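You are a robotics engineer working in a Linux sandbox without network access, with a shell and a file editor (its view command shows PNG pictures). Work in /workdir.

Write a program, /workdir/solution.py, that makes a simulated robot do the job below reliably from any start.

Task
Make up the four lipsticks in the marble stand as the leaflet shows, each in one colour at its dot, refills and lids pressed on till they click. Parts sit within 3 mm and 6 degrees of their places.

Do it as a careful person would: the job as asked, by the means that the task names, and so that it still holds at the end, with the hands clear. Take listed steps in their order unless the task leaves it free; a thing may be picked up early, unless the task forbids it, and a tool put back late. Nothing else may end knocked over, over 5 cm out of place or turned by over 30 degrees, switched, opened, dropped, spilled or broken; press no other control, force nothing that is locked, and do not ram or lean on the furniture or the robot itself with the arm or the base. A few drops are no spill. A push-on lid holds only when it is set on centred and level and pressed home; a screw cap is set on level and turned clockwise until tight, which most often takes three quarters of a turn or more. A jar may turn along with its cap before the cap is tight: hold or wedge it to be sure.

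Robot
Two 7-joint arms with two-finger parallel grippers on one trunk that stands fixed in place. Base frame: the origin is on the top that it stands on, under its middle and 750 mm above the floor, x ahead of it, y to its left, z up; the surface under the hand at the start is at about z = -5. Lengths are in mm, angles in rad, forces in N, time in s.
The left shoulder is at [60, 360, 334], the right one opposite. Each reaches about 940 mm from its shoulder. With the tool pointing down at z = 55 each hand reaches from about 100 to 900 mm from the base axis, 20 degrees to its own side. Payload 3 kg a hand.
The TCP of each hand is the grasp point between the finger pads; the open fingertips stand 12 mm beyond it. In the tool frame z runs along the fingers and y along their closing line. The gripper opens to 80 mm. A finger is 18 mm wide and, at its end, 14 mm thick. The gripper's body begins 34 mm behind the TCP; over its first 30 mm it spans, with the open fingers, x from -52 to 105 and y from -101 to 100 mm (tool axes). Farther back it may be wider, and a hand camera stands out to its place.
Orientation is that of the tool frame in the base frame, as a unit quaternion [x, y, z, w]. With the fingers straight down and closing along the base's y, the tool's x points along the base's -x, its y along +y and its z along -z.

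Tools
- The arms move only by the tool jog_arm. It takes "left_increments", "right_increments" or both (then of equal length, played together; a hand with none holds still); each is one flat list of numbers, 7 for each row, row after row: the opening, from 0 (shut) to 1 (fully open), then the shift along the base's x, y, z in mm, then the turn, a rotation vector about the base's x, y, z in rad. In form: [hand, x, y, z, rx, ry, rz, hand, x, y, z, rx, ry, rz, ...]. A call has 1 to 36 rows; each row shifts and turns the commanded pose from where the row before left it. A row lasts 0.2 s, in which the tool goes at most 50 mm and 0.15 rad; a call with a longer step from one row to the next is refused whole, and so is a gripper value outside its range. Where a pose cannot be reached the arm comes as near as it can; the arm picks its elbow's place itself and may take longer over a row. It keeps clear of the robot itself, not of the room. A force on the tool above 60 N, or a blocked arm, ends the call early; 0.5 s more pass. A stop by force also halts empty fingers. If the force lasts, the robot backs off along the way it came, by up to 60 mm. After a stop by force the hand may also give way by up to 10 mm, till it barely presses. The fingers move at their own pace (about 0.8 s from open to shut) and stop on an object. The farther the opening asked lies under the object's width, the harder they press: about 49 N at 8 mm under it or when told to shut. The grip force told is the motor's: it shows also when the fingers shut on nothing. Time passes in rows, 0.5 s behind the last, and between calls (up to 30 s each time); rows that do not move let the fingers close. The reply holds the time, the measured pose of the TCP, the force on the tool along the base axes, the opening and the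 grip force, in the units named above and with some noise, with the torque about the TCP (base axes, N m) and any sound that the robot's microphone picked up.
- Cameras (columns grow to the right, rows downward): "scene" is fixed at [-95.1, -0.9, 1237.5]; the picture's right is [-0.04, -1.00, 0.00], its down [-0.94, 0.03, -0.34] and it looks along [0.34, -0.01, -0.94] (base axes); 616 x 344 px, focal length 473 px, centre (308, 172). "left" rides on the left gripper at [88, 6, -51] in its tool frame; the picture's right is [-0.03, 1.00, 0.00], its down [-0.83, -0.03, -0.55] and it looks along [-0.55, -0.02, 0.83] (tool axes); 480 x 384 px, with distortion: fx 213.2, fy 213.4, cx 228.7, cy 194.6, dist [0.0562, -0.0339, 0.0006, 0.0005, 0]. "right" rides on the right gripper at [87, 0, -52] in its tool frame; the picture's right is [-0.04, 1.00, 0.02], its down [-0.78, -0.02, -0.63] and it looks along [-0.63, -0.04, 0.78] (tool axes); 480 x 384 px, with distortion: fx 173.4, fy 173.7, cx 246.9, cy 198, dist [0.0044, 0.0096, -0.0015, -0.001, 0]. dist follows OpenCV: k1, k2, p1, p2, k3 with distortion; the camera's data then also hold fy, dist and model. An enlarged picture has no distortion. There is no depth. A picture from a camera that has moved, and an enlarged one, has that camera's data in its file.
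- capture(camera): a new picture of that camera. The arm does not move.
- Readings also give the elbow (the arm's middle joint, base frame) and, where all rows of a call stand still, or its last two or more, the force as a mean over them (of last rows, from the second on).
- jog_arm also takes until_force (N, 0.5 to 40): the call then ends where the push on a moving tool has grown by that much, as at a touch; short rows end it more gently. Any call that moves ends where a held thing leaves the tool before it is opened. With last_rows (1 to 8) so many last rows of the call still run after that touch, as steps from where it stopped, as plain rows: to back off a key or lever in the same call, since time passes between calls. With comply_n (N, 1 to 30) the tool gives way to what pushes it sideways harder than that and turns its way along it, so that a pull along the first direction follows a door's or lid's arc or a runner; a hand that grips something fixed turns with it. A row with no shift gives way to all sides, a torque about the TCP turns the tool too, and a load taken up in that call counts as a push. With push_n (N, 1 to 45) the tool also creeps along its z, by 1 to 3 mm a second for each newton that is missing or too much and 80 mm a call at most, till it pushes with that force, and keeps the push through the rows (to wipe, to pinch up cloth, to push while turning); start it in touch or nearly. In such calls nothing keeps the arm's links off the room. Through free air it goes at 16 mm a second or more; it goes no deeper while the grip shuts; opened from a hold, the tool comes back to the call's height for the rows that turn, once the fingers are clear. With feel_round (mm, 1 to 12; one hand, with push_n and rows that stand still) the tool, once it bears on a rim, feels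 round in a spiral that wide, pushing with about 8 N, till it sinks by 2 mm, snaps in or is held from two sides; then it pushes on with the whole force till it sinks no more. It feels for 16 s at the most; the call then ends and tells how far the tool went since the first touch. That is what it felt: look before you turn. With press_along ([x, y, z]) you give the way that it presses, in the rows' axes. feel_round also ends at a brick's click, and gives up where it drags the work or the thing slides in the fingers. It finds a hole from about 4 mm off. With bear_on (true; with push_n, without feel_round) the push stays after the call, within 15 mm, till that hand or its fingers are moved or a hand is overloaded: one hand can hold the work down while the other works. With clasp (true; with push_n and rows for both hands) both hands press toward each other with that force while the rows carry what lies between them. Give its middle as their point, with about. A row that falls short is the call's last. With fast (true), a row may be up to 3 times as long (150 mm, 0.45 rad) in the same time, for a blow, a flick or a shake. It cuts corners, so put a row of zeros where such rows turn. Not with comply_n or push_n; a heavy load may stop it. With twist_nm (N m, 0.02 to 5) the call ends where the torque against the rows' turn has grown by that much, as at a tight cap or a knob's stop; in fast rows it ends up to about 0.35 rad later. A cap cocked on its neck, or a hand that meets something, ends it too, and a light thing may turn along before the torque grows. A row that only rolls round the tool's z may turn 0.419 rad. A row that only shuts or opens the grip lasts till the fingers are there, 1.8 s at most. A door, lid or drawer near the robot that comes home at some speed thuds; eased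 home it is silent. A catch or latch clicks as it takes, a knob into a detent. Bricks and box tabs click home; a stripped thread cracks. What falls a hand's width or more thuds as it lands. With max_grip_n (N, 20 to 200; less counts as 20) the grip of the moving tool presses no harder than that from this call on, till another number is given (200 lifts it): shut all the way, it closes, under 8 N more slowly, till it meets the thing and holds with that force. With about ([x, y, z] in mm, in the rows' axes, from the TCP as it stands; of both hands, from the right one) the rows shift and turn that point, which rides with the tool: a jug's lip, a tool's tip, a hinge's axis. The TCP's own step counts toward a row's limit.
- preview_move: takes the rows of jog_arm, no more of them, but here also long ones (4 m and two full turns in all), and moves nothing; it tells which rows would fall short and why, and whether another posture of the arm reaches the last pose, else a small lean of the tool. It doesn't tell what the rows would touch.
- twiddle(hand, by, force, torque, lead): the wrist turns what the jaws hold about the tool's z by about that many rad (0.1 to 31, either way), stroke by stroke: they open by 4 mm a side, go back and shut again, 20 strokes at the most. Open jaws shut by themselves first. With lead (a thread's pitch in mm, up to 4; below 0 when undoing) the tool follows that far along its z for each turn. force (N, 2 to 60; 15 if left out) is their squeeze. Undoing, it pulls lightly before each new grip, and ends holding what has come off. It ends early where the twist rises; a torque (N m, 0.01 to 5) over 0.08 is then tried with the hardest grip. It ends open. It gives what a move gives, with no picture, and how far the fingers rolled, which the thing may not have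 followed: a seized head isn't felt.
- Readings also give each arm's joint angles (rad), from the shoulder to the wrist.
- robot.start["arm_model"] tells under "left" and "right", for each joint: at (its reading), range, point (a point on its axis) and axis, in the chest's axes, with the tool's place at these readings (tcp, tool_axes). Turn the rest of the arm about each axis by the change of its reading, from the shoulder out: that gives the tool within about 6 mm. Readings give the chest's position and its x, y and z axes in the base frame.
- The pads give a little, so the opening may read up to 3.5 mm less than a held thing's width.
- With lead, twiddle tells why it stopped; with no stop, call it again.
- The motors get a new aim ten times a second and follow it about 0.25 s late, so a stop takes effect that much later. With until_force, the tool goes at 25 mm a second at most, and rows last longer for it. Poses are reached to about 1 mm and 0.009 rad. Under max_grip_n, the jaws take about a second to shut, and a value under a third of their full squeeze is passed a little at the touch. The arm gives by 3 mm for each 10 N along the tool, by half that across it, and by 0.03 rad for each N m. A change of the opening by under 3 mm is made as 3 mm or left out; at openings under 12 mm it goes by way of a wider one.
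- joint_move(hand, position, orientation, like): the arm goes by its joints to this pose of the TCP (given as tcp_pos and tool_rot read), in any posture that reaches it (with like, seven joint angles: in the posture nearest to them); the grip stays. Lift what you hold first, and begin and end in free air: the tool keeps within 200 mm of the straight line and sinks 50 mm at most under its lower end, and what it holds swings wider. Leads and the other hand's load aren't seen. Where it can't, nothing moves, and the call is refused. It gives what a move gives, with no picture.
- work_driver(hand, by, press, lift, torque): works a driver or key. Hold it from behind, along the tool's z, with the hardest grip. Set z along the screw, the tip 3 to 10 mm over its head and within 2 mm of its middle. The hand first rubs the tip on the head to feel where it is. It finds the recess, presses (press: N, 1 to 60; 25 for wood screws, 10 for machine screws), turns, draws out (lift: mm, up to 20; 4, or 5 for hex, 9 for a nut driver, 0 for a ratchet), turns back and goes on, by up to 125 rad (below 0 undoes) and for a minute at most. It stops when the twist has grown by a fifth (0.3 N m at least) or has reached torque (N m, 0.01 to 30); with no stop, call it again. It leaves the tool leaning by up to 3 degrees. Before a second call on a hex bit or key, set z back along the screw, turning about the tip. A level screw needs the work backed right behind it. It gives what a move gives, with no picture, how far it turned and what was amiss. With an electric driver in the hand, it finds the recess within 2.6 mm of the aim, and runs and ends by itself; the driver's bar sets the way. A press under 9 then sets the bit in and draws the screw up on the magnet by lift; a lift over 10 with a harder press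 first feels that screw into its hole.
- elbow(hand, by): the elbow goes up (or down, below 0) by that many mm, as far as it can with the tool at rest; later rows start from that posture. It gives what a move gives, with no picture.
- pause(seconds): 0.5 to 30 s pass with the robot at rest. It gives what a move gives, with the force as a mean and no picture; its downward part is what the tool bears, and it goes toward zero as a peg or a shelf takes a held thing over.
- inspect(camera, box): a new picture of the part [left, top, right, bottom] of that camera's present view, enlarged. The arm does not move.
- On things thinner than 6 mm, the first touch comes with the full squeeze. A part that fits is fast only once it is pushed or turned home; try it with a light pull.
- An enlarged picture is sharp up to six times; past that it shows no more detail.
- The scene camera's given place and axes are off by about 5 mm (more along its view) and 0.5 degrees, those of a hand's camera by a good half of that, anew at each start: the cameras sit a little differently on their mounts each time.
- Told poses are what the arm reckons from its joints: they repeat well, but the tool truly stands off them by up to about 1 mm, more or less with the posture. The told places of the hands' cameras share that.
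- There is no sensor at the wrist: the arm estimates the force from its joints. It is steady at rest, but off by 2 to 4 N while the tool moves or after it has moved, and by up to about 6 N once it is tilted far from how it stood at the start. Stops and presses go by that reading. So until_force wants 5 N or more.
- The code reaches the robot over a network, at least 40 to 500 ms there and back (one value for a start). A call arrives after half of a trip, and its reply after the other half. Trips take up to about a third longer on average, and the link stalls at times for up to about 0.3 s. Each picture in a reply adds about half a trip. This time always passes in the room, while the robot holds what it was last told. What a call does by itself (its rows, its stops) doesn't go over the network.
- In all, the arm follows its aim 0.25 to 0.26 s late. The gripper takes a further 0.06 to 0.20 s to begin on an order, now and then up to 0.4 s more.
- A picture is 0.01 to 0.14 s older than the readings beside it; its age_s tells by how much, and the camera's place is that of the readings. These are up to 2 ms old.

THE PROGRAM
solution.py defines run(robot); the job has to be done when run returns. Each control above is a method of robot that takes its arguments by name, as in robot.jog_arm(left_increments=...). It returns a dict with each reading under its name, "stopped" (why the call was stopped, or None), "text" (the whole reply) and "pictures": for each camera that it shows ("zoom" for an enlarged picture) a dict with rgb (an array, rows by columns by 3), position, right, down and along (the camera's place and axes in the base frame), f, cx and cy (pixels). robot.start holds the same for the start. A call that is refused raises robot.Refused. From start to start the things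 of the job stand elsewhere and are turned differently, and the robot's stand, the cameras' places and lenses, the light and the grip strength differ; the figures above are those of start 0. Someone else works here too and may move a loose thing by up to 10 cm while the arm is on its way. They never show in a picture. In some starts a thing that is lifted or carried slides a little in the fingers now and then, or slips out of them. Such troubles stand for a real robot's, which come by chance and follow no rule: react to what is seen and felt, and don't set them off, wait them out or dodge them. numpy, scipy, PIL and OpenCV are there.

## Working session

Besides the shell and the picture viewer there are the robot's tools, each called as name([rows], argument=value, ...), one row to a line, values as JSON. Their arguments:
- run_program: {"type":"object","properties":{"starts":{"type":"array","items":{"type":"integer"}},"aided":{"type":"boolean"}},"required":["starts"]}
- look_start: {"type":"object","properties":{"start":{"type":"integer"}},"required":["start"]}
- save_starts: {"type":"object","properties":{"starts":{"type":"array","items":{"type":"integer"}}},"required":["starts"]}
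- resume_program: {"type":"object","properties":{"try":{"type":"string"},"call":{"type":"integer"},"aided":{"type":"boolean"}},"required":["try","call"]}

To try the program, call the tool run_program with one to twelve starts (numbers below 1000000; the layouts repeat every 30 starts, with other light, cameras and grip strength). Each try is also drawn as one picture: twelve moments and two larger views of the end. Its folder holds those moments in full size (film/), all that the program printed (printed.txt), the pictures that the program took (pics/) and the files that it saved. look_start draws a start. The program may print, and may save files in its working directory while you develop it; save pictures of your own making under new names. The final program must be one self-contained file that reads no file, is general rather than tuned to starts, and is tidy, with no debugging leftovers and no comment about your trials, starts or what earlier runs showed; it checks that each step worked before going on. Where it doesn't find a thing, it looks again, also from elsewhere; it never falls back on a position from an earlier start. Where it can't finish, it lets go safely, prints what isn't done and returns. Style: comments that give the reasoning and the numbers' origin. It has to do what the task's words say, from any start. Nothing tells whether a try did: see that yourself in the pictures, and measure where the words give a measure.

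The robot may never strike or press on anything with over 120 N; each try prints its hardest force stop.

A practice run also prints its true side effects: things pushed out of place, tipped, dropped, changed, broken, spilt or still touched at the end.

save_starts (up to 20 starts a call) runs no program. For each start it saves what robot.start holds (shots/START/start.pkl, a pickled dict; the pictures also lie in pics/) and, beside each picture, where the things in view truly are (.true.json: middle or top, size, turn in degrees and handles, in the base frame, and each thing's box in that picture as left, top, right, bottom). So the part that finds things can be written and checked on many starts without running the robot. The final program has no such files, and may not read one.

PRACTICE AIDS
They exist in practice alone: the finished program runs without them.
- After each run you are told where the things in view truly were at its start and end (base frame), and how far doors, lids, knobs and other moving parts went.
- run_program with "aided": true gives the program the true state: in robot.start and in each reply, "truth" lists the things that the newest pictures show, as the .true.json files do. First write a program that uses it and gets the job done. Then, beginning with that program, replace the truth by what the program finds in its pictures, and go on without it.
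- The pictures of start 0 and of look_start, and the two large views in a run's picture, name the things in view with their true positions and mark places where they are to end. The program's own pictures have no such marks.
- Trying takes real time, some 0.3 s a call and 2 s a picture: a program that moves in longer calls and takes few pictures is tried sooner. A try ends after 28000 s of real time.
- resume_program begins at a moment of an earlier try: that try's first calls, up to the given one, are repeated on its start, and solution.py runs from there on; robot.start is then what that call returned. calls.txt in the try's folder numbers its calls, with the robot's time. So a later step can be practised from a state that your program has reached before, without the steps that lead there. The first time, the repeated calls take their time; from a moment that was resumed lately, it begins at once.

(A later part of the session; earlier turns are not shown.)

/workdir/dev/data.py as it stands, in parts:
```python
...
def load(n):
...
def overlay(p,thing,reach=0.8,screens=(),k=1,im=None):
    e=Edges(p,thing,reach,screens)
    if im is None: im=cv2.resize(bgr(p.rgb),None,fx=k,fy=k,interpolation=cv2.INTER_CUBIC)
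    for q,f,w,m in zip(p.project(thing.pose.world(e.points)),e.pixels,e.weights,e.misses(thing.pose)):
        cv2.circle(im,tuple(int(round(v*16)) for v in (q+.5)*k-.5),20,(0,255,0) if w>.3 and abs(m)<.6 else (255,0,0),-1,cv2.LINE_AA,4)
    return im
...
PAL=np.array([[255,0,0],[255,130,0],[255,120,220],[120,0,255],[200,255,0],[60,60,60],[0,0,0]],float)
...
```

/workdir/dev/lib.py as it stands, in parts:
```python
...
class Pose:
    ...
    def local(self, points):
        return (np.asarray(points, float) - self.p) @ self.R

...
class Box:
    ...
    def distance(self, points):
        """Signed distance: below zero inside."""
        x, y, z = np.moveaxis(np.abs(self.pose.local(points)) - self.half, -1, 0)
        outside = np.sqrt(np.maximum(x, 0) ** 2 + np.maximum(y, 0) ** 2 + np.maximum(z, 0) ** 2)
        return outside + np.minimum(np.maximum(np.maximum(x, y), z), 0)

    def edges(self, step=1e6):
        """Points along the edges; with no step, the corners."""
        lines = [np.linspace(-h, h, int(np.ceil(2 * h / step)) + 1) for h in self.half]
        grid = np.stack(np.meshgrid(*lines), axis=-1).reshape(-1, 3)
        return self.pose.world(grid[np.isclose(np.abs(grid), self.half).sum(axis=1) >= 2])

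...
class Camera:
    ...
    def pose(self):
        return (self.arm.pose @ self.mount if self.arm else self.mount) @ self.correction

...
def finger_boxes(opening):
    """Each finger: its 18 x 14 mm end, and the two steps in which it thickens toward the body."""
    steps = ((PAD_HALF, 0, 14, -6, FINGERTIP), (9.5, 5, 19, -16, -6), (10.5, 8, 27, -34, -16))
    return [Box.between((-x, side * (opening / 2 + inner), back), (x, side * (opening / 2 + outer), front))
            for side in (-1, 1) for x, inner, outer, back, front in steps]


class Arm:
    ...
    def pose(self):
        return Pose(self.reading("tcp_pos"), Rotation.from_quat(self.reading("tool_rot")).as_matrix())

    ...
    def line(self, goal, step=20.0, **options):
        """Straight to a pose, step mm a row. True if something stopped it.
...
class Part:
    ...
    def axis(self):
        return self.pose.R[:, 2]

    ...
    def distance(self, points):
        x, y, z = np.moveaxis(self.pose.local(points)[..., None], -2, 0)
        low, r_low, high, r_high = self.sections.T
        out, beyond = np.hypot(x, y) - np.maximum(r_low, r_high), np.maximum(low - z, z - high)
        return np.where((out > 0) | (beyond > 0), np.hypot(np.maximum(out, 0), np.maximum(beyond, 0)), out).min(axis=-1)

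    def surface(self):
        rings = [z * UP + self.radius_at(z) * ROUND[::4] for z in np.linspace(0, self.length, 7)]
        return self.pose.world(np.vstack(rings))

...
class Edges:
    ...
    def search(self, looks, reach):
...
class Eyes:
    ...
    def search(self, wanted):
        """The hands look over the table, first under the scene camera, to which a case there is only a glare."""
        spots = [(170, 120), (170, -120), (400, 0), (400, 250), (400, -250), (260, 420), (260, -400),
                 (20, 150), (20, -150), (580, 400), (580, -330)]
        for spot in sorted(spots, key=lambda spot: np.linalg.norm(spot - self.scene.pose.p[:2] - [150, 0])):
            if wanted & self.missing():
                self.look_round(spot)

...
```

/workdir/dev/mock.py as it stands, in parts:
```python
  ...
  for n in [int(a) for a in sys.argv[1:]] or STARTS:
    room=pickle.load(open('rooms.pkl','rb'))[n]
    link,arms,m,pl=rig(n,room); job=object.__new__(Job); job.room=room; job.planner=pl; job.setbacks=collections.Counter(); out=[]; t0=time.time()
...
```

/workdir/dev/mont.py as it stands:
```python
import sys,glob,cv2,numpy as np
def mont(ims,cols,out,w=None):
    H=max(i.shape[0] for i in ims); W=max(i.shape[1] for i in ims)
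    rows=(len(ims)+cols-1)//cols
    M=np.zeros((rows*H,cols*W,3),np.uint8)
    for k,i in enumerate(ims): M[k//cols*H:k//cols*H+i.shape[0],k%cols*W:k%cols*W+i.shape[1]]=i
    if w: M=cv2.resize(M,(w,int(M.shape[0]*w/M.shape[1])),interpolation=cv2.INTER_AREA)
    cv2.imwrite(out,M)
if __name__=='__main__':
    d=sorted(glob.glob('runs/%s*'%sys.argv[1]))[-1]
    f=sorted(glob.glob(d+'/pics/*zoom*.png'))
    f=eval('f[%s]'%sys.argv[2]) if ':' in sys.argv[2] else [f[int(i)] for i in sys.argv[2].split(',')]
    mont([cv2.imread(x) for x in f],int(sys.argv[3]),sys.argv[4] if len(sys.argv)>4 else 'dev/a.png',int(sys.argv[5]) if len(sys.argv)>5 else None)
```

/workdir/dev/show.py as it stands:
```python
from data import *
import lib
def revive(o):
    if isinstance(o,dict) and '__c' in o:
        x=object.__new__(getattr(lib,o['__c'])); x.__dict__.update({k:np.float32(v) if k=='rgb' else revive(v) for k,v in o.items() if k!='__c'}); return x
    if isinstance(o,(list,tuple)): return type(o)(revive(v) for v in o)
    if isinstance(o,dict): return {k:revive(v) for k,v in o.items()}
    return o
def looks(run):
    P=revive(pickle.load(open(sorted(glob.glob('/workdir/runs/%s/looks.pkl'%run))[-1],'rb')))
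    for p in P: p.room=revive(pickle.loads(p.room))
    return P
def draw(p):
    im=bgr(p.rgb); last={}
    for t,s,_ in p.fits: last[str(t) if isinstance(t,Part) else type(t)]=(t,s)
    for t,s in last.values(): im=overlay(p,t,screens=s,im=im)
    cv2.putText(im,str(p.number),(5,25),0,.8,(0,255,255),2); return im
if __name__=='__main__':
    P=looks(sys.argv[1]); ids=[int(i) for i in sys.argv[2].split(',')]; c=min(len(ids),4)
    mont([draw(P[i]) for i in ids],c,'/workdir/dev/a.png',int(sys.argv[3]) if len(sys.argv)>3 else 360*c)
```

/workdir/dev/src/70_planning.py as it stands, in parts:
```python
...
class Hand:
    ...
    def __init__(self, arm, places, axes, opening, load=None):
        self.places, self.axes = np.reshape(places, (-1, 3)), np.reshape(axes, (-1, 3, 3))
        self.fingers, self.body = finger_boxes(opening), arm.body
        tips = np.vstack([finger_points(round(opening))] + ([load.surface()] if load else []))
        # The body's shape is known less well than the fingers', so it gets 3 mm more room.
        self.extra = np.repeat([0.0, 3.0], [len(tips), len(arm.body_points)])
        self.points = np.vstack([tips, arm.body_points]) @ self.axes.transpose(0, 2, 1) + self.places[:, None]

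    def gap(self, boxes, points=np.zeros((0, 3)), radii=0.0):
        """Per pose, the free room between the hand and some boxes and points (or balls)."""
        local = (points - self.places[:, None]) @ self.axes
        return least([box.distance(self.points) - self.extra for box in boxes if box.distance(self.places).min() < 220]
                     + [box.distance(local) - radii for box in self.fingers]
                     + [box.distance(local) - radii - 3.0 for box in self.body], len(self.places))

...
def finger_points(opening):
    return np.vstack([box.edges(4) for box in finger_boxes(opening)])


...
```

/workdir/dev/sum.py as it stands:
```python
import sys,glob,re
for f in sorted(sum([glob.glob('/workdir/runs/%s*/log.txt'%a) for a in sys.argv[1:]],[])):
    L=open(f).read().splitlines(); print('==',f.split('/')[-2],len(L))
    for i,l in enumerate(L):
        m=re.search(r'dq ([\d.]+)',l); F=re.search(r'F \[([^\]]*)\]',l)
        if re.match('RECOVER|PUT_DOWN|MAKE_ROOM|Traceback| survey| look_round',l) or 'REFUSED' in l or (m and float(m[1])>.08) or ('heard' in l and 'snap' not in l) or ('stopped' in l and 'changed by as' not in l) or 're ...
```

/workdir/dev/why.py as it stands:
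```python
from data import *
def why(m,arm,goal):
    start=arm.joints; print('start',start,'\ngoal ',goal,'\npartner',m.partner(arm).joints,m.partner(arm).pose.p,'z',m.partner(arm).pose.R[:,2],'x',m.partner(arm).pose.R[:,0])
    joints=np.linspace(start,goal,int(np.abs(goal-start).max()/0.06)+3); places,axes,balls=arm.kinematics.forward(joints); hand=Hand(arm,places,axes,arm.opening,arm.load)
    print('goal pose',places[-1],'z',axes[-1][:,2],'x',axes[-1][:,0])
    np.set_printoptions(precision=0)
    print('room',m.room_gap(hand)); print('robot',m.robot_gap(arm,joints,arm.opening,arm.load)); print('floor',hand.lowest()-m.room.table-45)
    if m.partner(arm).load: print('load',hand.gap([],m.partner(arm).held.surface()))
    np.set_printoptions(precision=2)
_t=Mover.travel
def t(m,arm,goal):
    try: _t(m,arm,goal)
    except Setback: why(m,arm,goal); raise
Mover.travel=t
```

run_program(starts=[1,2,3,5])

```text
start 1: the program ran to its end; ended at 858 s after 473 calls; force stops 0; side effects: none; picture: runs/015_start1/film.png
truly, at the start (base frame, mm): lipstick stand middle [274.0, 124.0, 4.0], turned 101.0 degrees; lipstick case middle [536.0, 343.0, 10.0], turned 23.0 degrees; lipstick case middle [200.0, -62.0, 10.0], turned 92.0 degrees; lipstick case middle [348.0, -270.0, 10.0], turned -15.0 degrees; lipstick case middle [408.0, 239.0, 10.0], turned 110.0 degrees; lipstick refill middle [460.0, 79.0, 1.0], turned 89.0 degrees; lipstick lid middle [428.0, -314.0, 4.0], turned -167.0 degrees; lipstick refill middle [373.0, 63.0, 26.0], turned 19.0 degrees; lipstick lid middle [316.0, -140.0, 4.0], turned -11.0 degrees; lipstick refill middle [370.0, 14.0, 26.0], turned 169.0 degrees; lipstick lid middle [233.0, -122.0, 4.0], turned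 168.0 degrees; lipstick refill middle [378.0, 160.0, 26.0], turned 50.0 degrees; lipstick lid middle [338.0, 289.0, 4.0], turned -111.0 degrees; leaflet middle [589.0, 99.0, 120.0], turned -84.0 degrees; refill rack middle [374.0, 87.0, 2.0], turned -93.0 degrees
truly, at the end (base frame, mm): lipstick stand middle [274.0, 124.0, 4.0], turned 101.0 degrees; lipstick case middle [280.0, 51.0, 18.0], turned -131.0 degrees; lipstick case middle [270.0, 99.0, 18.0], turned 137.0 degrees; lipstick case middle [262.0, 147.0, 18.0], turned -72.0 degrees; lipstick case middle [252.0, 195.0, 18.0], turned 64.0 degrees; lipstick refill middle [280.0, 51.0, 47.0], turned -144.0 degrees; lipstick lid middle [280.0, 51.0, 59.0], turned -133.0 degrees; lipstick lid middle [270.0, 99.0, 59.0], turned -135.0 degrees; lipstick lid middle [262.0, 147.0, 59.0], turned -135.0 degrees; lipstick refill middle [252.0, 195.0, 47.0], turned -83.0 degrees; lipstick lid middle [252.0, 195.0, 59.0], turned -91.0 degrees
Setback: the red case is not where it was.
Setback: the left arm was stopped on its way: stopped (left hand): the held thing left the tool; the commanded pose is now the measured one.
All four lipsticks are made up.

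start 2: the program ran to its end; ended at 760 s after 515 calls; force stops 0; side effects: none; picture: runs/015_start2/film.png
truly, at the start (base frame, mm): lipstick stand middle [325.0, 19.0, 11.0], turned -86.0 degrees; lipstick case middle [152.0, 12.0, 17.0], turned 166.0 degrees; lipstick case middle [276.0, 176.0, 17.0], turned 82.0 degrees; lipstick case middle [176.0, -37.0, 17.0], turned -86.0 degrees; lipstick case middle [116.0, 155.0, 17.0], turned 125.0 degrees; lipstick refill middle [380.0, 79.0, 8.0], turned -94.0 degrees; lipstick lid middle [464.0, -202.0, 11.0], turned -3.0 degrees; lipstick refill middle [413.0, -35.0, 8.0], turned -60.0 degrees; lipstick lid middle [355.0, -132.0, 11.0], turned 110.0 degrees; lipstick refill middle [398.0, 240.0, 8.0], turned -165.0 degrees; lipstick lid middle [232.0, -140.0, 11.0], turned 121.0 degrees; lipstick refill middle [451.0, 31.0, 34.0], turned 103.0 degrees; lipstick lid middle [337.0, -208.0, 11.0], turned -69.0 degrees; leaflet middle [586.0, 70.0, 138.0], turned -81.0 degrees; refill rack middle [448.0, 56.0, 9.0], turned -82.0 degrees
truly, at the end (base frame, mm): lipstick stand middle [325.0, 47.0, 11.0], turned -84.0 degrees; lipstick case middle [325.0, 123.0, 25.0], turned 4.0 degrees; lipstick case middle [331.0, 73.0, 25.0], turned 51.0 degrees; lipstick case middle [341.0, -28.0, 25.0], turned 46.0 degrees; lipstick lid middle [325.0, 123.0, 68.0], turned 121.0 degrees; lipstick refill middle [331.0, 73.0, 56.0], turned 107.0 degrees; lipstick lid middle [331.0, 73.0, 68.0], turned -1.0 degrees; lipstick refill middle [336.0, 23.0, 56.0], turned -180.0 degrees; lipstick lid middle [336.0, 23.0, 68.0], turned 180.0 degrees; lipstick refill middle [341.0, -28.0, 56.0], turned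 146.0 degrees; lipstick lid middle [341.0, -28.0, 68.0], turned -149.0 degrees
Setback: the left hand did not get hold of the pink case.
Setback: the pink case is not where it was.
Setback: the stand has been moved.
All four lipsticks are made up.

start 3: the program ran to its end; ended at 797 s after 532 calls; force stops 0; side effects: none; picture: runs/015_start3/film.png
truly, at the start (base frame, mm): lipstick stand middle [332.0, 85.0, 10.0], turned -92.0 degrees; lipstick case middle [314.0, 282.0, 16.0], turned -3.0 degrees; lipstick case middle [264.0, 101.0, 16.0], turned 110.0 degrees; lipstick case middle [161.0, -33.0, 16.0], turned 106.0 degrees; lipstick case middle [421.0, -73.0, 16.0], turned -6.0 degrees; lipstick refill middle [430.0, 155.0, 7.0], turned 108.0 degrees; lipstick lid middle [380.0, -226.0, 10.0], turned 15.0 degrees; lipstick refill middle [448.0, 16.0, 7.0], turned 17.0 degrees; lipstick lid middle [248.0, 423.0, 10.0], turned 25.0 degrees; lipstick refill middle [407.0, 277.0, 7.0], turned -83.0 degrees; lipstick lid middle [383.0, 343.0, 10.0], turned -145.0 degrees; lipstick refill middle [478.0, 140.0, 31.0], turned -174.0 degrees; lipstick lid middle [366.0, -59.0, 10.0], turned -73.0 degrees; leaflet middle [612.0, 115.0, 127.0], turned -83.0 degrees; refill rack middle [475.0, 162.0, 8.0], turned -83.0 degrees
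truly, at the end (base frame, mm): lipstick stand middle [338.0, 90.0, 10.0], turned -91.0 degrees; lipstick case middle [347.0, 159.0, 23.0], turned -10.0 degrees; lipstick case middle [346.0, 113.0, 23.0], turned 81.0 degrees; lipstick case middle [345.0, 67.0, 23.0], turned 93.0 degrees; lipstick case middle [344.0, 21.0, 23.0], turned -179.0 degrees; lipstick refill middle [347.0, 159.0, 52.0], turned 107.0 degrees; lipstick lid middle [347.0, 159.0, 62.0], turned 163.0 degrees; lipstick refill middle [346.0, 113.0, 52.0], turned 51.0 degrees; lipstick lid middle [346.0, 113.0, 62.0], turned 30.0 degrees; lipstick refill middle [345.0, 67.0, 52.0], turned 27.0 degrees; lipstick lid middle [345.0, 67.0, 62.0], turned -166.0 degrees; lipstick refill middle [344.0, 21.0, 52.0], turned -159.0 degrees; lipstick lid middle [344.0, 21.0, 62.0], turned 60.0 degrees
Setback: the red case has slipped out of the right hand.
Setback: the right arm was stopped on its way: stopped (right hand): the held thing left the tool; the commanded pose is now the measured one.
Setback: the right arm was stopped on its way: stopped (right hand): the held thing left the tool; the commanded pose is now the measured one.
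All four lipsticks are made up.

start 5: the program ran to its end; ended at 707 s after 513 calls; force stops 0; side effects: none; picture: runs/015_start5/film.png
truly, at the start (base frame, mm): lipstick stand middle [372.0, -40.0, 9.0], turned -70.0 degrees; lipstick case middle [185.0, -69.0, 15.0], turned -152.0 degrees; lipstick case middle [287.0, 86.0, 15.0], turned 93.0 degrees; lipstick case middle [254.0, 315.0, 15.0], turned 63.0 degrees; lipstick case middle [366.0, -188.0, 15.0], turned -147.0 degrees; lipstick refill middle [480.0, -65.0, 31.0], turned 126.0 degrees; lipstick lid middle [142.0, -217.0, 9.0], turned 154.0 degrees; lipstick refill middle [503.0, -226.0, 6.0], turned 56.0 degrees; lipstick lid middle [451.0, -336.0, 9.0], turned 27.0 degrees; lipstick refill middle [405.0, 154.0, 6.0], turned -35.0 degrees; lipstick lid middle [336.0, -277.0, 9.0], turned -98.0 degrees; lipstick refill middle [478.0, -115.0, 31.0], turned -149.0 degrees; lipstick lid middle [284.0, -405.0, 9.0], turned 69.0 degrees; leaflet middle [623.0, -70.0, 128.0], turned -89.0 degrees; refill rack middle [479.0, -90.0, 7.0], turned -93.0 degrees
truly, at the end (base frame, mm): lipstick stand middle [375.0, -42.0, 9.0], turned -70.0 degrees; lipstick case middle [357.0, 31.0, 23.0], turned 26.0 degrees; lipstick case middle [374.0, -16.0, 23.0], turned 64.0 degrees; lipstick case middle [391.0, -62.0, 23.0], turned 34.0 degrees; lipstick case middle [409.0, -109.0, 23.0], turned 35.0 degrees; lipstick refill middle [357.0, 31.0, 53.0], turned 156.0 degrees; lipstick lid middle [357.0, 31.0, 65.0], turned 57.0 degrees; lipstick refill middle [503.0, -226.0, 6.0], turned 56.0 degrees; lipstick lid middle [337.0, 140.0, 9.0], turned -119.0 degrees; lipstick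 refill middle [391.0, -62.0, 53.0], turned -150.0 degrees; lipstick lid middle [391.0, -62.0, 65.0], turned 31.0 degrees; lipstick refill middle [409.0, -109.0, 53.0], turned -179.0 degrees; lipstick lid middle [409.0, -109.0, 65.0], turned 105.0 degrees
Setback: the red case is not where it was.
Setback: the purple refill has shifted in the left hand.
Setback: the purple refill has shifted in the left hand.
Setback: there is no room to grip the orange refill.
Setback: there is no room to grip the orange refill.
Setback: there is no room to grip the orange refill.
Setback: there is no room to grip the orange refill.
Setback: there is no room to grip the orange refill.
Setback: there is no room to grip the orange refill.
Setback: there is no room to grip the orange refill.
Setback: there is no room to grip the orange refill.
Setback: there is no room to grip the orange refill.
Setback: joint_move was refused: it found no way there; nothing moved.
Not in place: orange refill, orange lid.
```

```bash
cd /workdir; python3 dev/sum.py 015; cd dev; python3 - <<'EOF'
from mont import mont
import cv2
ims=[cv2.imread(f'/workdir/runs/015_start{n}/film.png')[620:980,0:640] for n in (1,2,3,5)]
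mont(ims,2,'a.png',1280)
EOF
```

```text
== 015_start1 707
9    #18 24s joi l [203.4 161.5 249.1] F [0.6 0.4 0.7] o 79.9  dq 0.09 
126  look_round [536.4 343.3  10. ]
131 RECOVER the red case is not where it was
152    #103 188s joi l [ 427.  -230.2  153.2] F [0.5 0.  1.4] o 0.0  dq 0.18 stopped (left hand): the held thing left the tool; the commanded pose  heard: thud
153 RECOVER the left arm was stopped on its way: stopped (left hand): th
155  survey
242    #173 311s joi l [444.4 -19.5 263.9] F [ 1.2 -0.2  0.9] o 21.1  dq 0.10 
342    #233 422s jog r [271.3  99.8  53.7] F [ -2.6 -10.7  33.6] o 15.6  
343    #234 424s jog r [271.   99.7  52.7] F [-3.4 -9.3 36.1] o 15.6   heard: snap
387    #261 473s jog r [252.6 196.   53.3] F [ -1.7 -10.9  33.6] o 15.8  
388    #262 475s jog r [252.6 196.   53.2] F [ -2.8 -10.6  37.3] o 15.8  
389    #263 477s jog r [253.  196.   52.2] F [ -3.2 -12.3  39.9] o 15.8   heard: snap
415 PUT_DOWN right
597    #396 716s joi l [504.1  64.2 321.2] F [ 1.1 -0.4  0.3] o 36.0  dq 0.09 
687    #460 833s joi r [280.1  52.5 187.8] F [-0.4  1.   1.4] o 22.3  dq 0.22 
== 015_start2 779
40  look_round (170, 120)
46  look_round (170, -120)
113 RECOVER the left hand did not get hold of the pink case
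121    #89 131s joi l [252.1 -47.4 156. ] F [-0.5 -1.  -1. ] o 37.0  dq 0.17 
127  look_round [176.8 -37.6  17.2]
129    #92 135s joi l [ 193.7 -100.6  209. ] F [ 0.   0.  -0.4] o 37.0  dq 0.11 
132 RECOVER the pink case is not where it was
133  survey
138  look_round (170, 120)
144  look_round (170, -120)
149    #114 163s joi l [ 202.7 -176.6  208.8] F [-1.1  0.8 -0.8] o 37.0  dq 0.10 
384 PUT_DOWN left
472 PUT_DOWN right
575 RECOVER the stand has been moved
638    #418 615s joi r [336.3  21.3 199.3] F [ 1.2 -0.1  0. ] o 23.0  dq 0.11 
== 015_start3 777
40  look_round (170, 120)
46  look_round (170, -120)
51    #48 74s joi l [ 199.9 -172.2  209. ] F [ 2.  -1.1 -0.7] o 79.9  dq 0.09 
141    #98 153s jog r [314.9 282.4  90.4] F [0.5 2.1 0. ] o 0.0  stopped in row 3 (right hand): the held thing left the tool; the comma
143 RECOVER the red case has slipped out of the right hand
145  survey
189    #134 200s joi r [504.7 -66.6 337.2] F [ 0.7  1.8 -0.1] o 31.7  dq 0.14 
192    #137 206s joi l [372.2  37.4 200.7] F [ 1.4 -1.7 -0.4] o 35.6  dq 0.10 
358    #242 363s joi r [420.4 195.9 124.6] F [ 0.3 -0.6  0.2] o 0.0  dq 0.01 stopped (right hand): the held thing left the tool; the commanded pose
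359 RECOVER the right arm was stopped on its way: stopped (right hand): 
361  survey
413    #282 415s joi r [528.3 -55.5 347.7] F [-0.2  1.4 -0.9] o 67.0  dq 0.09 
429 PUT_DOWN right
469    #320 473s joi l [270.9 128.8 104.2] F [-1.2 -1.8  0.2] o 14.8  dq 0.10 
578    #384 570s joi r [392.9 324.  110.4] F [-1.4  0.2 -0.4] o 0.0  dq 0.86 stopped (right hand): the held thing left the tool; the commanded pose heard: thud
579 RECOVER the right arm was stopped on its way: stopped (right hand): 
582  survey
584    #388 577s joi r [ 548.4 -128.5  458.3] F [0.7 2.5 0. ] o 40.0  dq 0.09 
611    #411 608s joi l [453.   83.1 147.3] F [ 0.4  0.3 -1.4] o 19.6  dq 0.13 
714    #484 721s joi r [498.9 -69.8 353.5] F [ 0.7  0.9 -0.4] o 31.1  dq 0.13 
== 015_start5 707
40  look_round (170, -120)
86    #67 101s joi l [519.3  94.7 337.1] F [-0.4 -1.2 -0.6] o 33.1  dq 0.14 
129  look_round [184.8 -67.8  15. ]
135 RECOVER the red case is not where it was
295 RECOVER the purple refill has shifted in the left hand
302 RECOVER the purple refill has shifted in the left hand
378 MAKE_ROOM ('refill', 1)
398 PUT_DOWN right
408 MAKE_ROOM ('refill', 1)
409 RECOVER there is no room to grip the orange refill
411  survey
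419 MAKE_ROOM ('refill', 1)
420 RECOVER there is no room to grip the orange refill
421  survey
427 MAKE_ROOM ('refill', 1)
428 RECOVER there is no room to grip the orange refill
429  survey
435 MAKE_ROOM ('refill', 1)
436 RECOVER there is no room to grip the orange refill
437  survey
443 MAKE_ROOM ('refill', 1)
444 RECOVER there is no room to grip the orange refill
445  survey
451 MAKE_ROOM ('refill', 1)
452 RECOVER there is no room to grip the orange refill
453  survey
459 MAKE_ROOM ('refill', 1)
460 RECOVER there is no room to grip the orange refill
461  survey
467 MAKE_ROOM ('refill', 1)
468 RECOVER there is no room to grip the orange refill
469  survey
475 MAKE_ROOM ('refill', 1)
476 RECOVER there is no room to grip the orange refill
477  survey
519    #388 488s joi r [391.  -63.8 147.1] F [ 0.5 -1.  -0.7] o 21.8  dq 0.14 
551    #409 REFUSED joint_move was refused: it found no way there; nothing moved
552 RECOVER joint_move was refused: it found no way there; nothing moved
589    #435 568s joi r [ 407.7 -110.5  145.8] F [ 0.3 -1.  -0.7] o 21.8  dq 0.09 
637 PUT_DOWN left
684    #497 683s joi r [358.1  30.  195.6] F [ 1.1 -0.4 -1.4] o 21.8  dq 0.14 
```

View /workdir/dev/a.png

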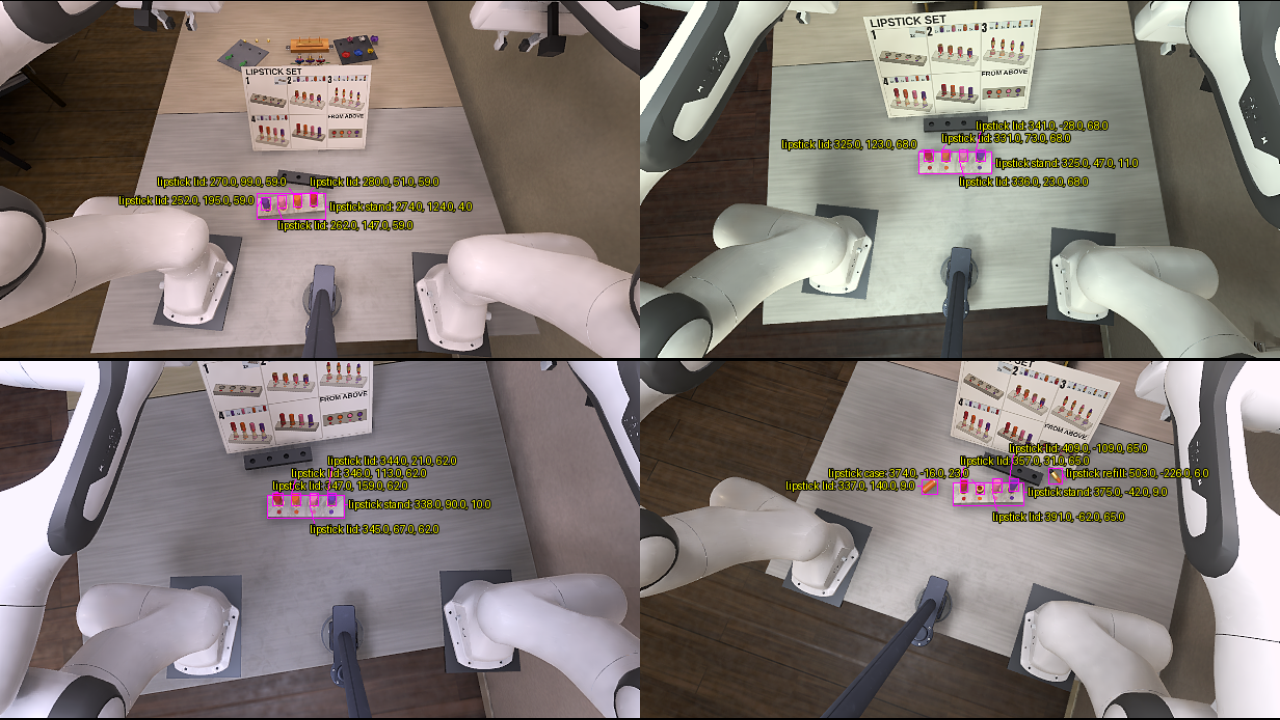

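```bash
cd /workdir && cat > dev/lg.sh <<'EOF'
#!/bin/sh
# lg.sh run from to
sed -n "$2,$3p" /workdir/runs/$1/log.txt | grep -v -E ' joi .*dq 0.[01]. *$' | grep -v 'plan grasp' | sed 's/stopped in row/STOP/;s/([a-z]* hand): the force on the tool changed by as mu[ch]*//;s/  */ /g' | cut -c1-${4:-150}
EOF
chmod +x dev/lg.sh; for n in 2 3 5; do echo start $n; python3 - <<EOF
import re
for i,l in enumerate(open('/workdir/runs/015_start$n/log.txt')):
    m=re.search(r'Stand sup (\S+) d \[([^\]]*)\]',l)
    if m and i>40 and (max(abs(float(v)) for v in m[2].split())>1.5 or float(m[1])<.6): print(i+1,l.strip())
EOF
done; dev/lg.sh 015_start2 98 113; echo; dev/lg.sh 015_start2 535 580
```

```text
start 2
573 fit pic69 Stand sup 0.02 d [ 0.6 -0.4  0. ] rot [ 0.  -0.  -0.2]
start 3
708 fit pic87 Stand sup 0.88 d [1.2 2.3 0. ] rot [ 0.   0.  -0.1]
start 5
107 fit pic24 Stand sup 1.00 d [ 0.4 -1.7  0.6] rot [-0.  -0.  -0.1]
261 fit pic37 Stand sup 0.91 d [ 1.  -1.6  0.2] rot [-0. -0. -0.]
 look_closely left ('case', 2)
 note_parts 
 pink case [177 -38 17] [0. 0. 1.]
 fit pic24 pink case sup 0.93 d [-0. 0. -0.] rot [-0. 0.1 -0. ]
 #80 115s jog l [174.4 -34.6 93.2] F [-0.2 0.2 -0.3] o 37.3 
 #81 116s jog l [176.9 -37.6 75.1] F [-0.5 0.1 2.7] o 37.3 
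 #82 118s jog l [177.1 -37.8 33.8] F [-0.6 -0.3 2.1] o 37.3 
 #83 120s jog l [177.1 -37.8 33.8] F [-0.8 -0.2 2.1] o 0.0 
 #84 121s jog l [177.1 -37.8 33.8] F [-0.9 -0.3 2.1] o 0.0 
 #85 122s jog l [177.1 -37.8 33.7] F [-0.8 -0.3 1.9] o 37.0 
 #86 123s jog l [177.3 -37.1 93.3] F [-0.4 0. -1. ] o 37.0 
RECOVER the left hand did not get hold of the pink case

 #349 517s jog l [331. 44.5 118.6] F [-2.4 0. -0.3] o 37.5 
 look_closely left ('lid', 1)
 note_parts 
 orange lid [ 355 -132 11] [ 0.3 -0.9 0. ]
 fit pic67 orange lid sup 0.90 d [-0. 0. 0.] rot [ 0.1 0. -0.2]
 #353 522s jog l [ 359.3 -143. 72.1] F [-2. 0.5 1.9] o 37.5 
 #354 523s jog l [ 355.9 -135.6 54.9] F [-1.9 -0.7 0.6] o 37.5 
 #355 525s jog l [ 350.9 -118.7 17. ] F [-1.9 0.5 0.8] o 37.5 
 #356 527s jog l [ 351.2 -119.9 17.1] F [-2.8 0.4 1.3] o 22.1 
 #357 528s jog l [ 351.2 -119.9 17.1] F [-2.7 0.6 1.2] o 22.1 
 #358 529s jog l [ 349.9 -118.7 37. ] F [-3.6 0.3 -1. ] o 22.1 
 #359 530s jog l [ 351.2 -119.4 91.7] F [-3.7 1.1 -2.7] o 22.1 
HAND_OVER left
 plan handover left -> ok 0.2s
 #360 532s jog r [ 429.8 -324. 520.2] F [ 0.3 0.5 -1.2] o 37.0 
 fit pic68 orange lid sup 0.87 d [-0.8 0.1 0.5] rot [-0.1 -0.1 0.3]
 fit pic68 orange lid sup 0.87 d [-0.1 0. 0.3] rot [-0. -0.3 0.1]
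 #365 539s jog r [ 406.3 -118. 174.3] F [-1. 0.7 -1. ] o 37.0 
 #366 542s jog r [388.5 -85.1 156.7] F [-1.5 0. -0.5] o 37.0 
 #367 543s jog r [388.6 -85.4 156.8] F [-2.2 0.4 -0.7] o 22.3 
 #368 544s jog r [388.6 -85.4 156.8] F [-2.2 0.4 -0.8] o 22.3 
 #369 545s jog l [373.4 -57. 149.1] F [-0.8 0.7 0.2] o 32.0 
 #370 546s jog l [372.8 -56.1 189.5] F [-1.5 -0.5 0.2] o 32.0 
INSERT right
 see_seat right
 fit pic69 orange lid sup 0.87 d [-0.4 -0.8 0.1] rot [ 0.4 1.1 -0. ]
 fit pic69 orange lid sup 0.88 d [-0. -0.8 -0.1] rot [ 0.2 0.1 -0. ]
 fit pic69 Stand sup 0.02 d [ 0.6 -0.4 0. ] rot [ 0. -0. -0.2]
 fit pic70 Stand sup 0.76 d [ 0. -0. 0.1] rot [0. 0. 0.]
RECOVER the stand has been moved
INSERT right
 see_seat right
 fit pic71 orange lid sup 0.96 d [ 0.3 0.5 -0.5] rot [-0. 0.1 -0. ]
 fit pic71 orange lid sup 0.94 d [ 0.1 0.4 -0.3] rot [-0. 0.1 0. ]
```

```bash
cd /workdir/dev && python3 - <<'EOF'
from show import *
P=looks('015_start2')
ims=[]
for i in (66,67,68,69):
    p=P[i]; im=overlay(p,p.room.stand); cv2.putText(im,str(i),(5,25),0,.8,(0,255,255),2); ims.append(im)
mont(ims,4,'a.png',1600)
for n in (3,5):
  P=looks('015_start%d'%n); last=None
  for p in P[17:]:
    s=p.room.stand.pose.p
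    if last is None or np.linalg.norm(s-last)>1.2: print(n,p.number,p.cam,p.call,s)
    last=s
EOF
sed -n '530,572p' ../runs/015_start2/log.txt | grep joi | cut -c1-100
```

```text
3 17 left 49 [331.56  84.94  21.5 ]
3 48 right 233 [334.03  86.32  21.5 ]
3 66 left 337 [335.54  85.12  21.5 ]
3 84 left 442 [336.81  86.4   21.5 ]
3 88 left 490 [337.65  88.96  21.5 ]
5 17 right 35 [373.68 -42.04  20.86]
5 18 scene 44 [372.42 -40.61  21.  ]
5 25 right 86 [372.65 -41.24  21.  ]
5 37 left 175 [372.54 -39.57  21.  ]
5 38 left 178 [373.51 -41.2   21.  ]
5 43 left 208 [374.7  -42.29  21.  ]
   #350 520s joi l [ 359.1 -143.1  121.2] F [-1.8  2.2 -0.5] o 37.5  dq 0.02 
   #351 520s joi l [ 359.3 -142.9   72.1] F [-2.1  0.8  2. ] o 37.5  dq 0.04 
   #361 533s joi l [373.5 -57.4 149.2] F [-1.7 -0.4  0.6] o 22.1  dq 0.02 
   #362 536s joi r [ 449.2 -207.   330.3] F [0.3 0.2 0.5] o 37.0  dq 0.03 
   #363 538s joi r [ 413.7 -131.3  183.4] F [ 0.   0.  -0.2] o 37.0  dq 0.03 
   #371 548s joi l [480.1 121.2 365.5] F [-1.6  0.5  0. ] o 32.0  dq 0.00 
   #372 550s joi l [430.8 322.9 519.7] F [-1.1 -0.1  0.7] o 32.0  dq 0.00 
   #373 553s joi r [352.  -59.4 122.1] F [0.6 0.1 0.2] o 22.3  dq 0.06 
   #374 555s joi r [330.6  44.4 150.2] F [-0.3 -0.6  0.3] o 22.3  dq 0.08 
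```

View /workdir/dev/a.png

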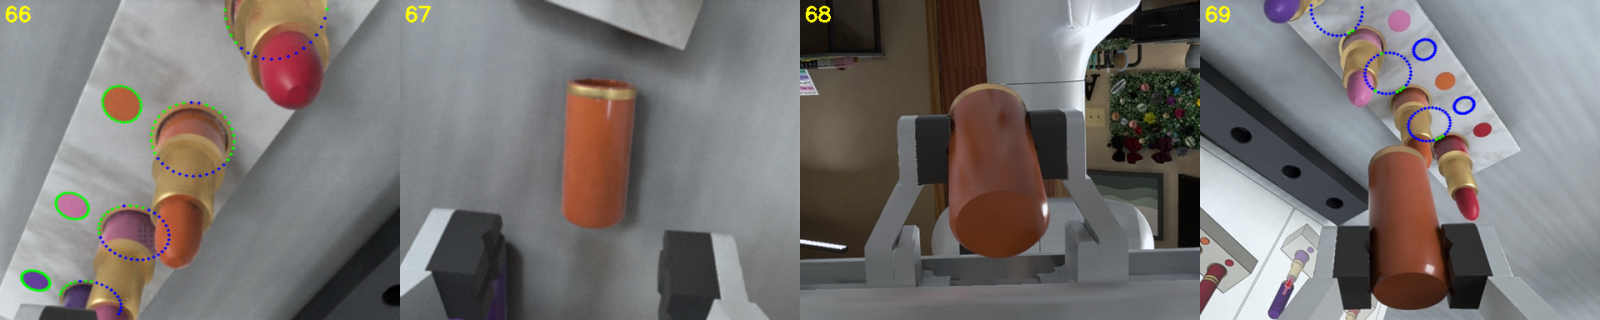

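```bash
cd /workdir/dev && python3 - <<'EOF'
s=open('src/70_planning.py').read()
s=s.replace("self.fingers, self.body = finger_boxes(opening), arm.body\n","self.fingers, self.body, self.loads = finger_boxes(opening), arm.body, [load] if load else []\n")
s=s.replace("tips = np.vstack([finger_points(round(opening))] + ([load.surface()] if load else []))","tips = np.vstack([finger_points(round(opening))] + [part.surface() for part in self.loads])")
s=s.replace("+ [box.distance(local) - radii for box in self.fingers]","+ [solid.distance(local) - radii for solid in self.fingers + self.loads]")
open('src/70_planning.py','w').write(s)
EOF
cat > wedge.py <<'EOF'
from show import *
from mock import *
R=pickle.load(open('rooms.pkl','rb')); R[5]=looks('015_start5')[20].room
ims=[]
for n in (5,9,18,22):
    room=R[n]; F=room.leaflet.foot; im=np.full((330,1000,3),255,np.uint8)
    px=lambda P:np.int32(F.local(P)[:,:2]*[2,-2]+[500,60])
    for b in (room.rack.box,room.stand.box): cv2.polylines(im,[cv2.convexHull(px(b.edges()))],True,(0,0,0))
    cv2.line(im,(int(500-room.leaflet.width),60),(int(500+room.leaflet.width),60),(255,0,0))
    for p in room.loose.values():
        cv2.fillConvexPoly(im,cv2.convexHull(px(p.surface())),PAL[p.colour][::-1].tolist())
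        if p.kind=='refill': print(n,p,F.local(p.middle),'angle %.0f'%np.degrees(np.arctan2(*(p.axis@F.R)[1::-1])),'rack %.1f'%room.rack.box.distance(p.surface()).min(),'leaf %.1f'%room.leaflet.box.distance(p.surface()).min())
    cv2.putText(im,str(n),(5,25),0,.8,(0,0,0),2); ims.append(im)
mont(ims,2,'a.png',1600)
EOF
python3 wedge.py
```

```text
5 orange refill [155.6  -25.49   5.75] angle -35 rack 23.3 leaf 5.8
5 pink refill [-227.27 -117.37    5.75] angle -126 rack 129.8 leaf 89.5
5 purple refill [ 43.07 -48.85  31.27] angle 0 rack -5.9 leaf 41.3
5 red refill [ -6.56 -45.25  31.27] angle 0 rack -5.9 leaf 37.7
9 orange refill [170.02 -57.78   5.29] angle -5 rack 48.9 leaf 47.6
9 purple refill [  8.84 -80.99   5.29] angle -172 rack 10.3 leaf 70.2
9 red refill [-25.79  -6.24   5.29] angle -175 rack 9.5 leaf -0.8
18 orange refill [170.41 -60.87   5.43] angle -34 rack 50.2 leaf 39.8
18 pink refill [-154.77  -94.58    5.43] angle -46 rack 55.2 leaf 69.4
18 red refill [ 22.01 -11.36   5.43] angle -20 rack 5.3 leaf -0.6
18 purple refill [ 86.03 -85.45   5.43] angle 7 rack 10.5 leaf 74.5
22 orange refill [107.67  -9.61   6.25] angle 163 rack 3.4 leaf 0.1
22 pink refill [-195.69  -58.25    6.25] angle -115 rack 74.4 leaf 27.4
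22 purple refill [  36.   -100.13    6.25] angle -178 rack 28.0 leaf 89.1
22 red refill [-100.68  -75.27    6.25] angle 154 rack 2.5 leaf 58.8
```

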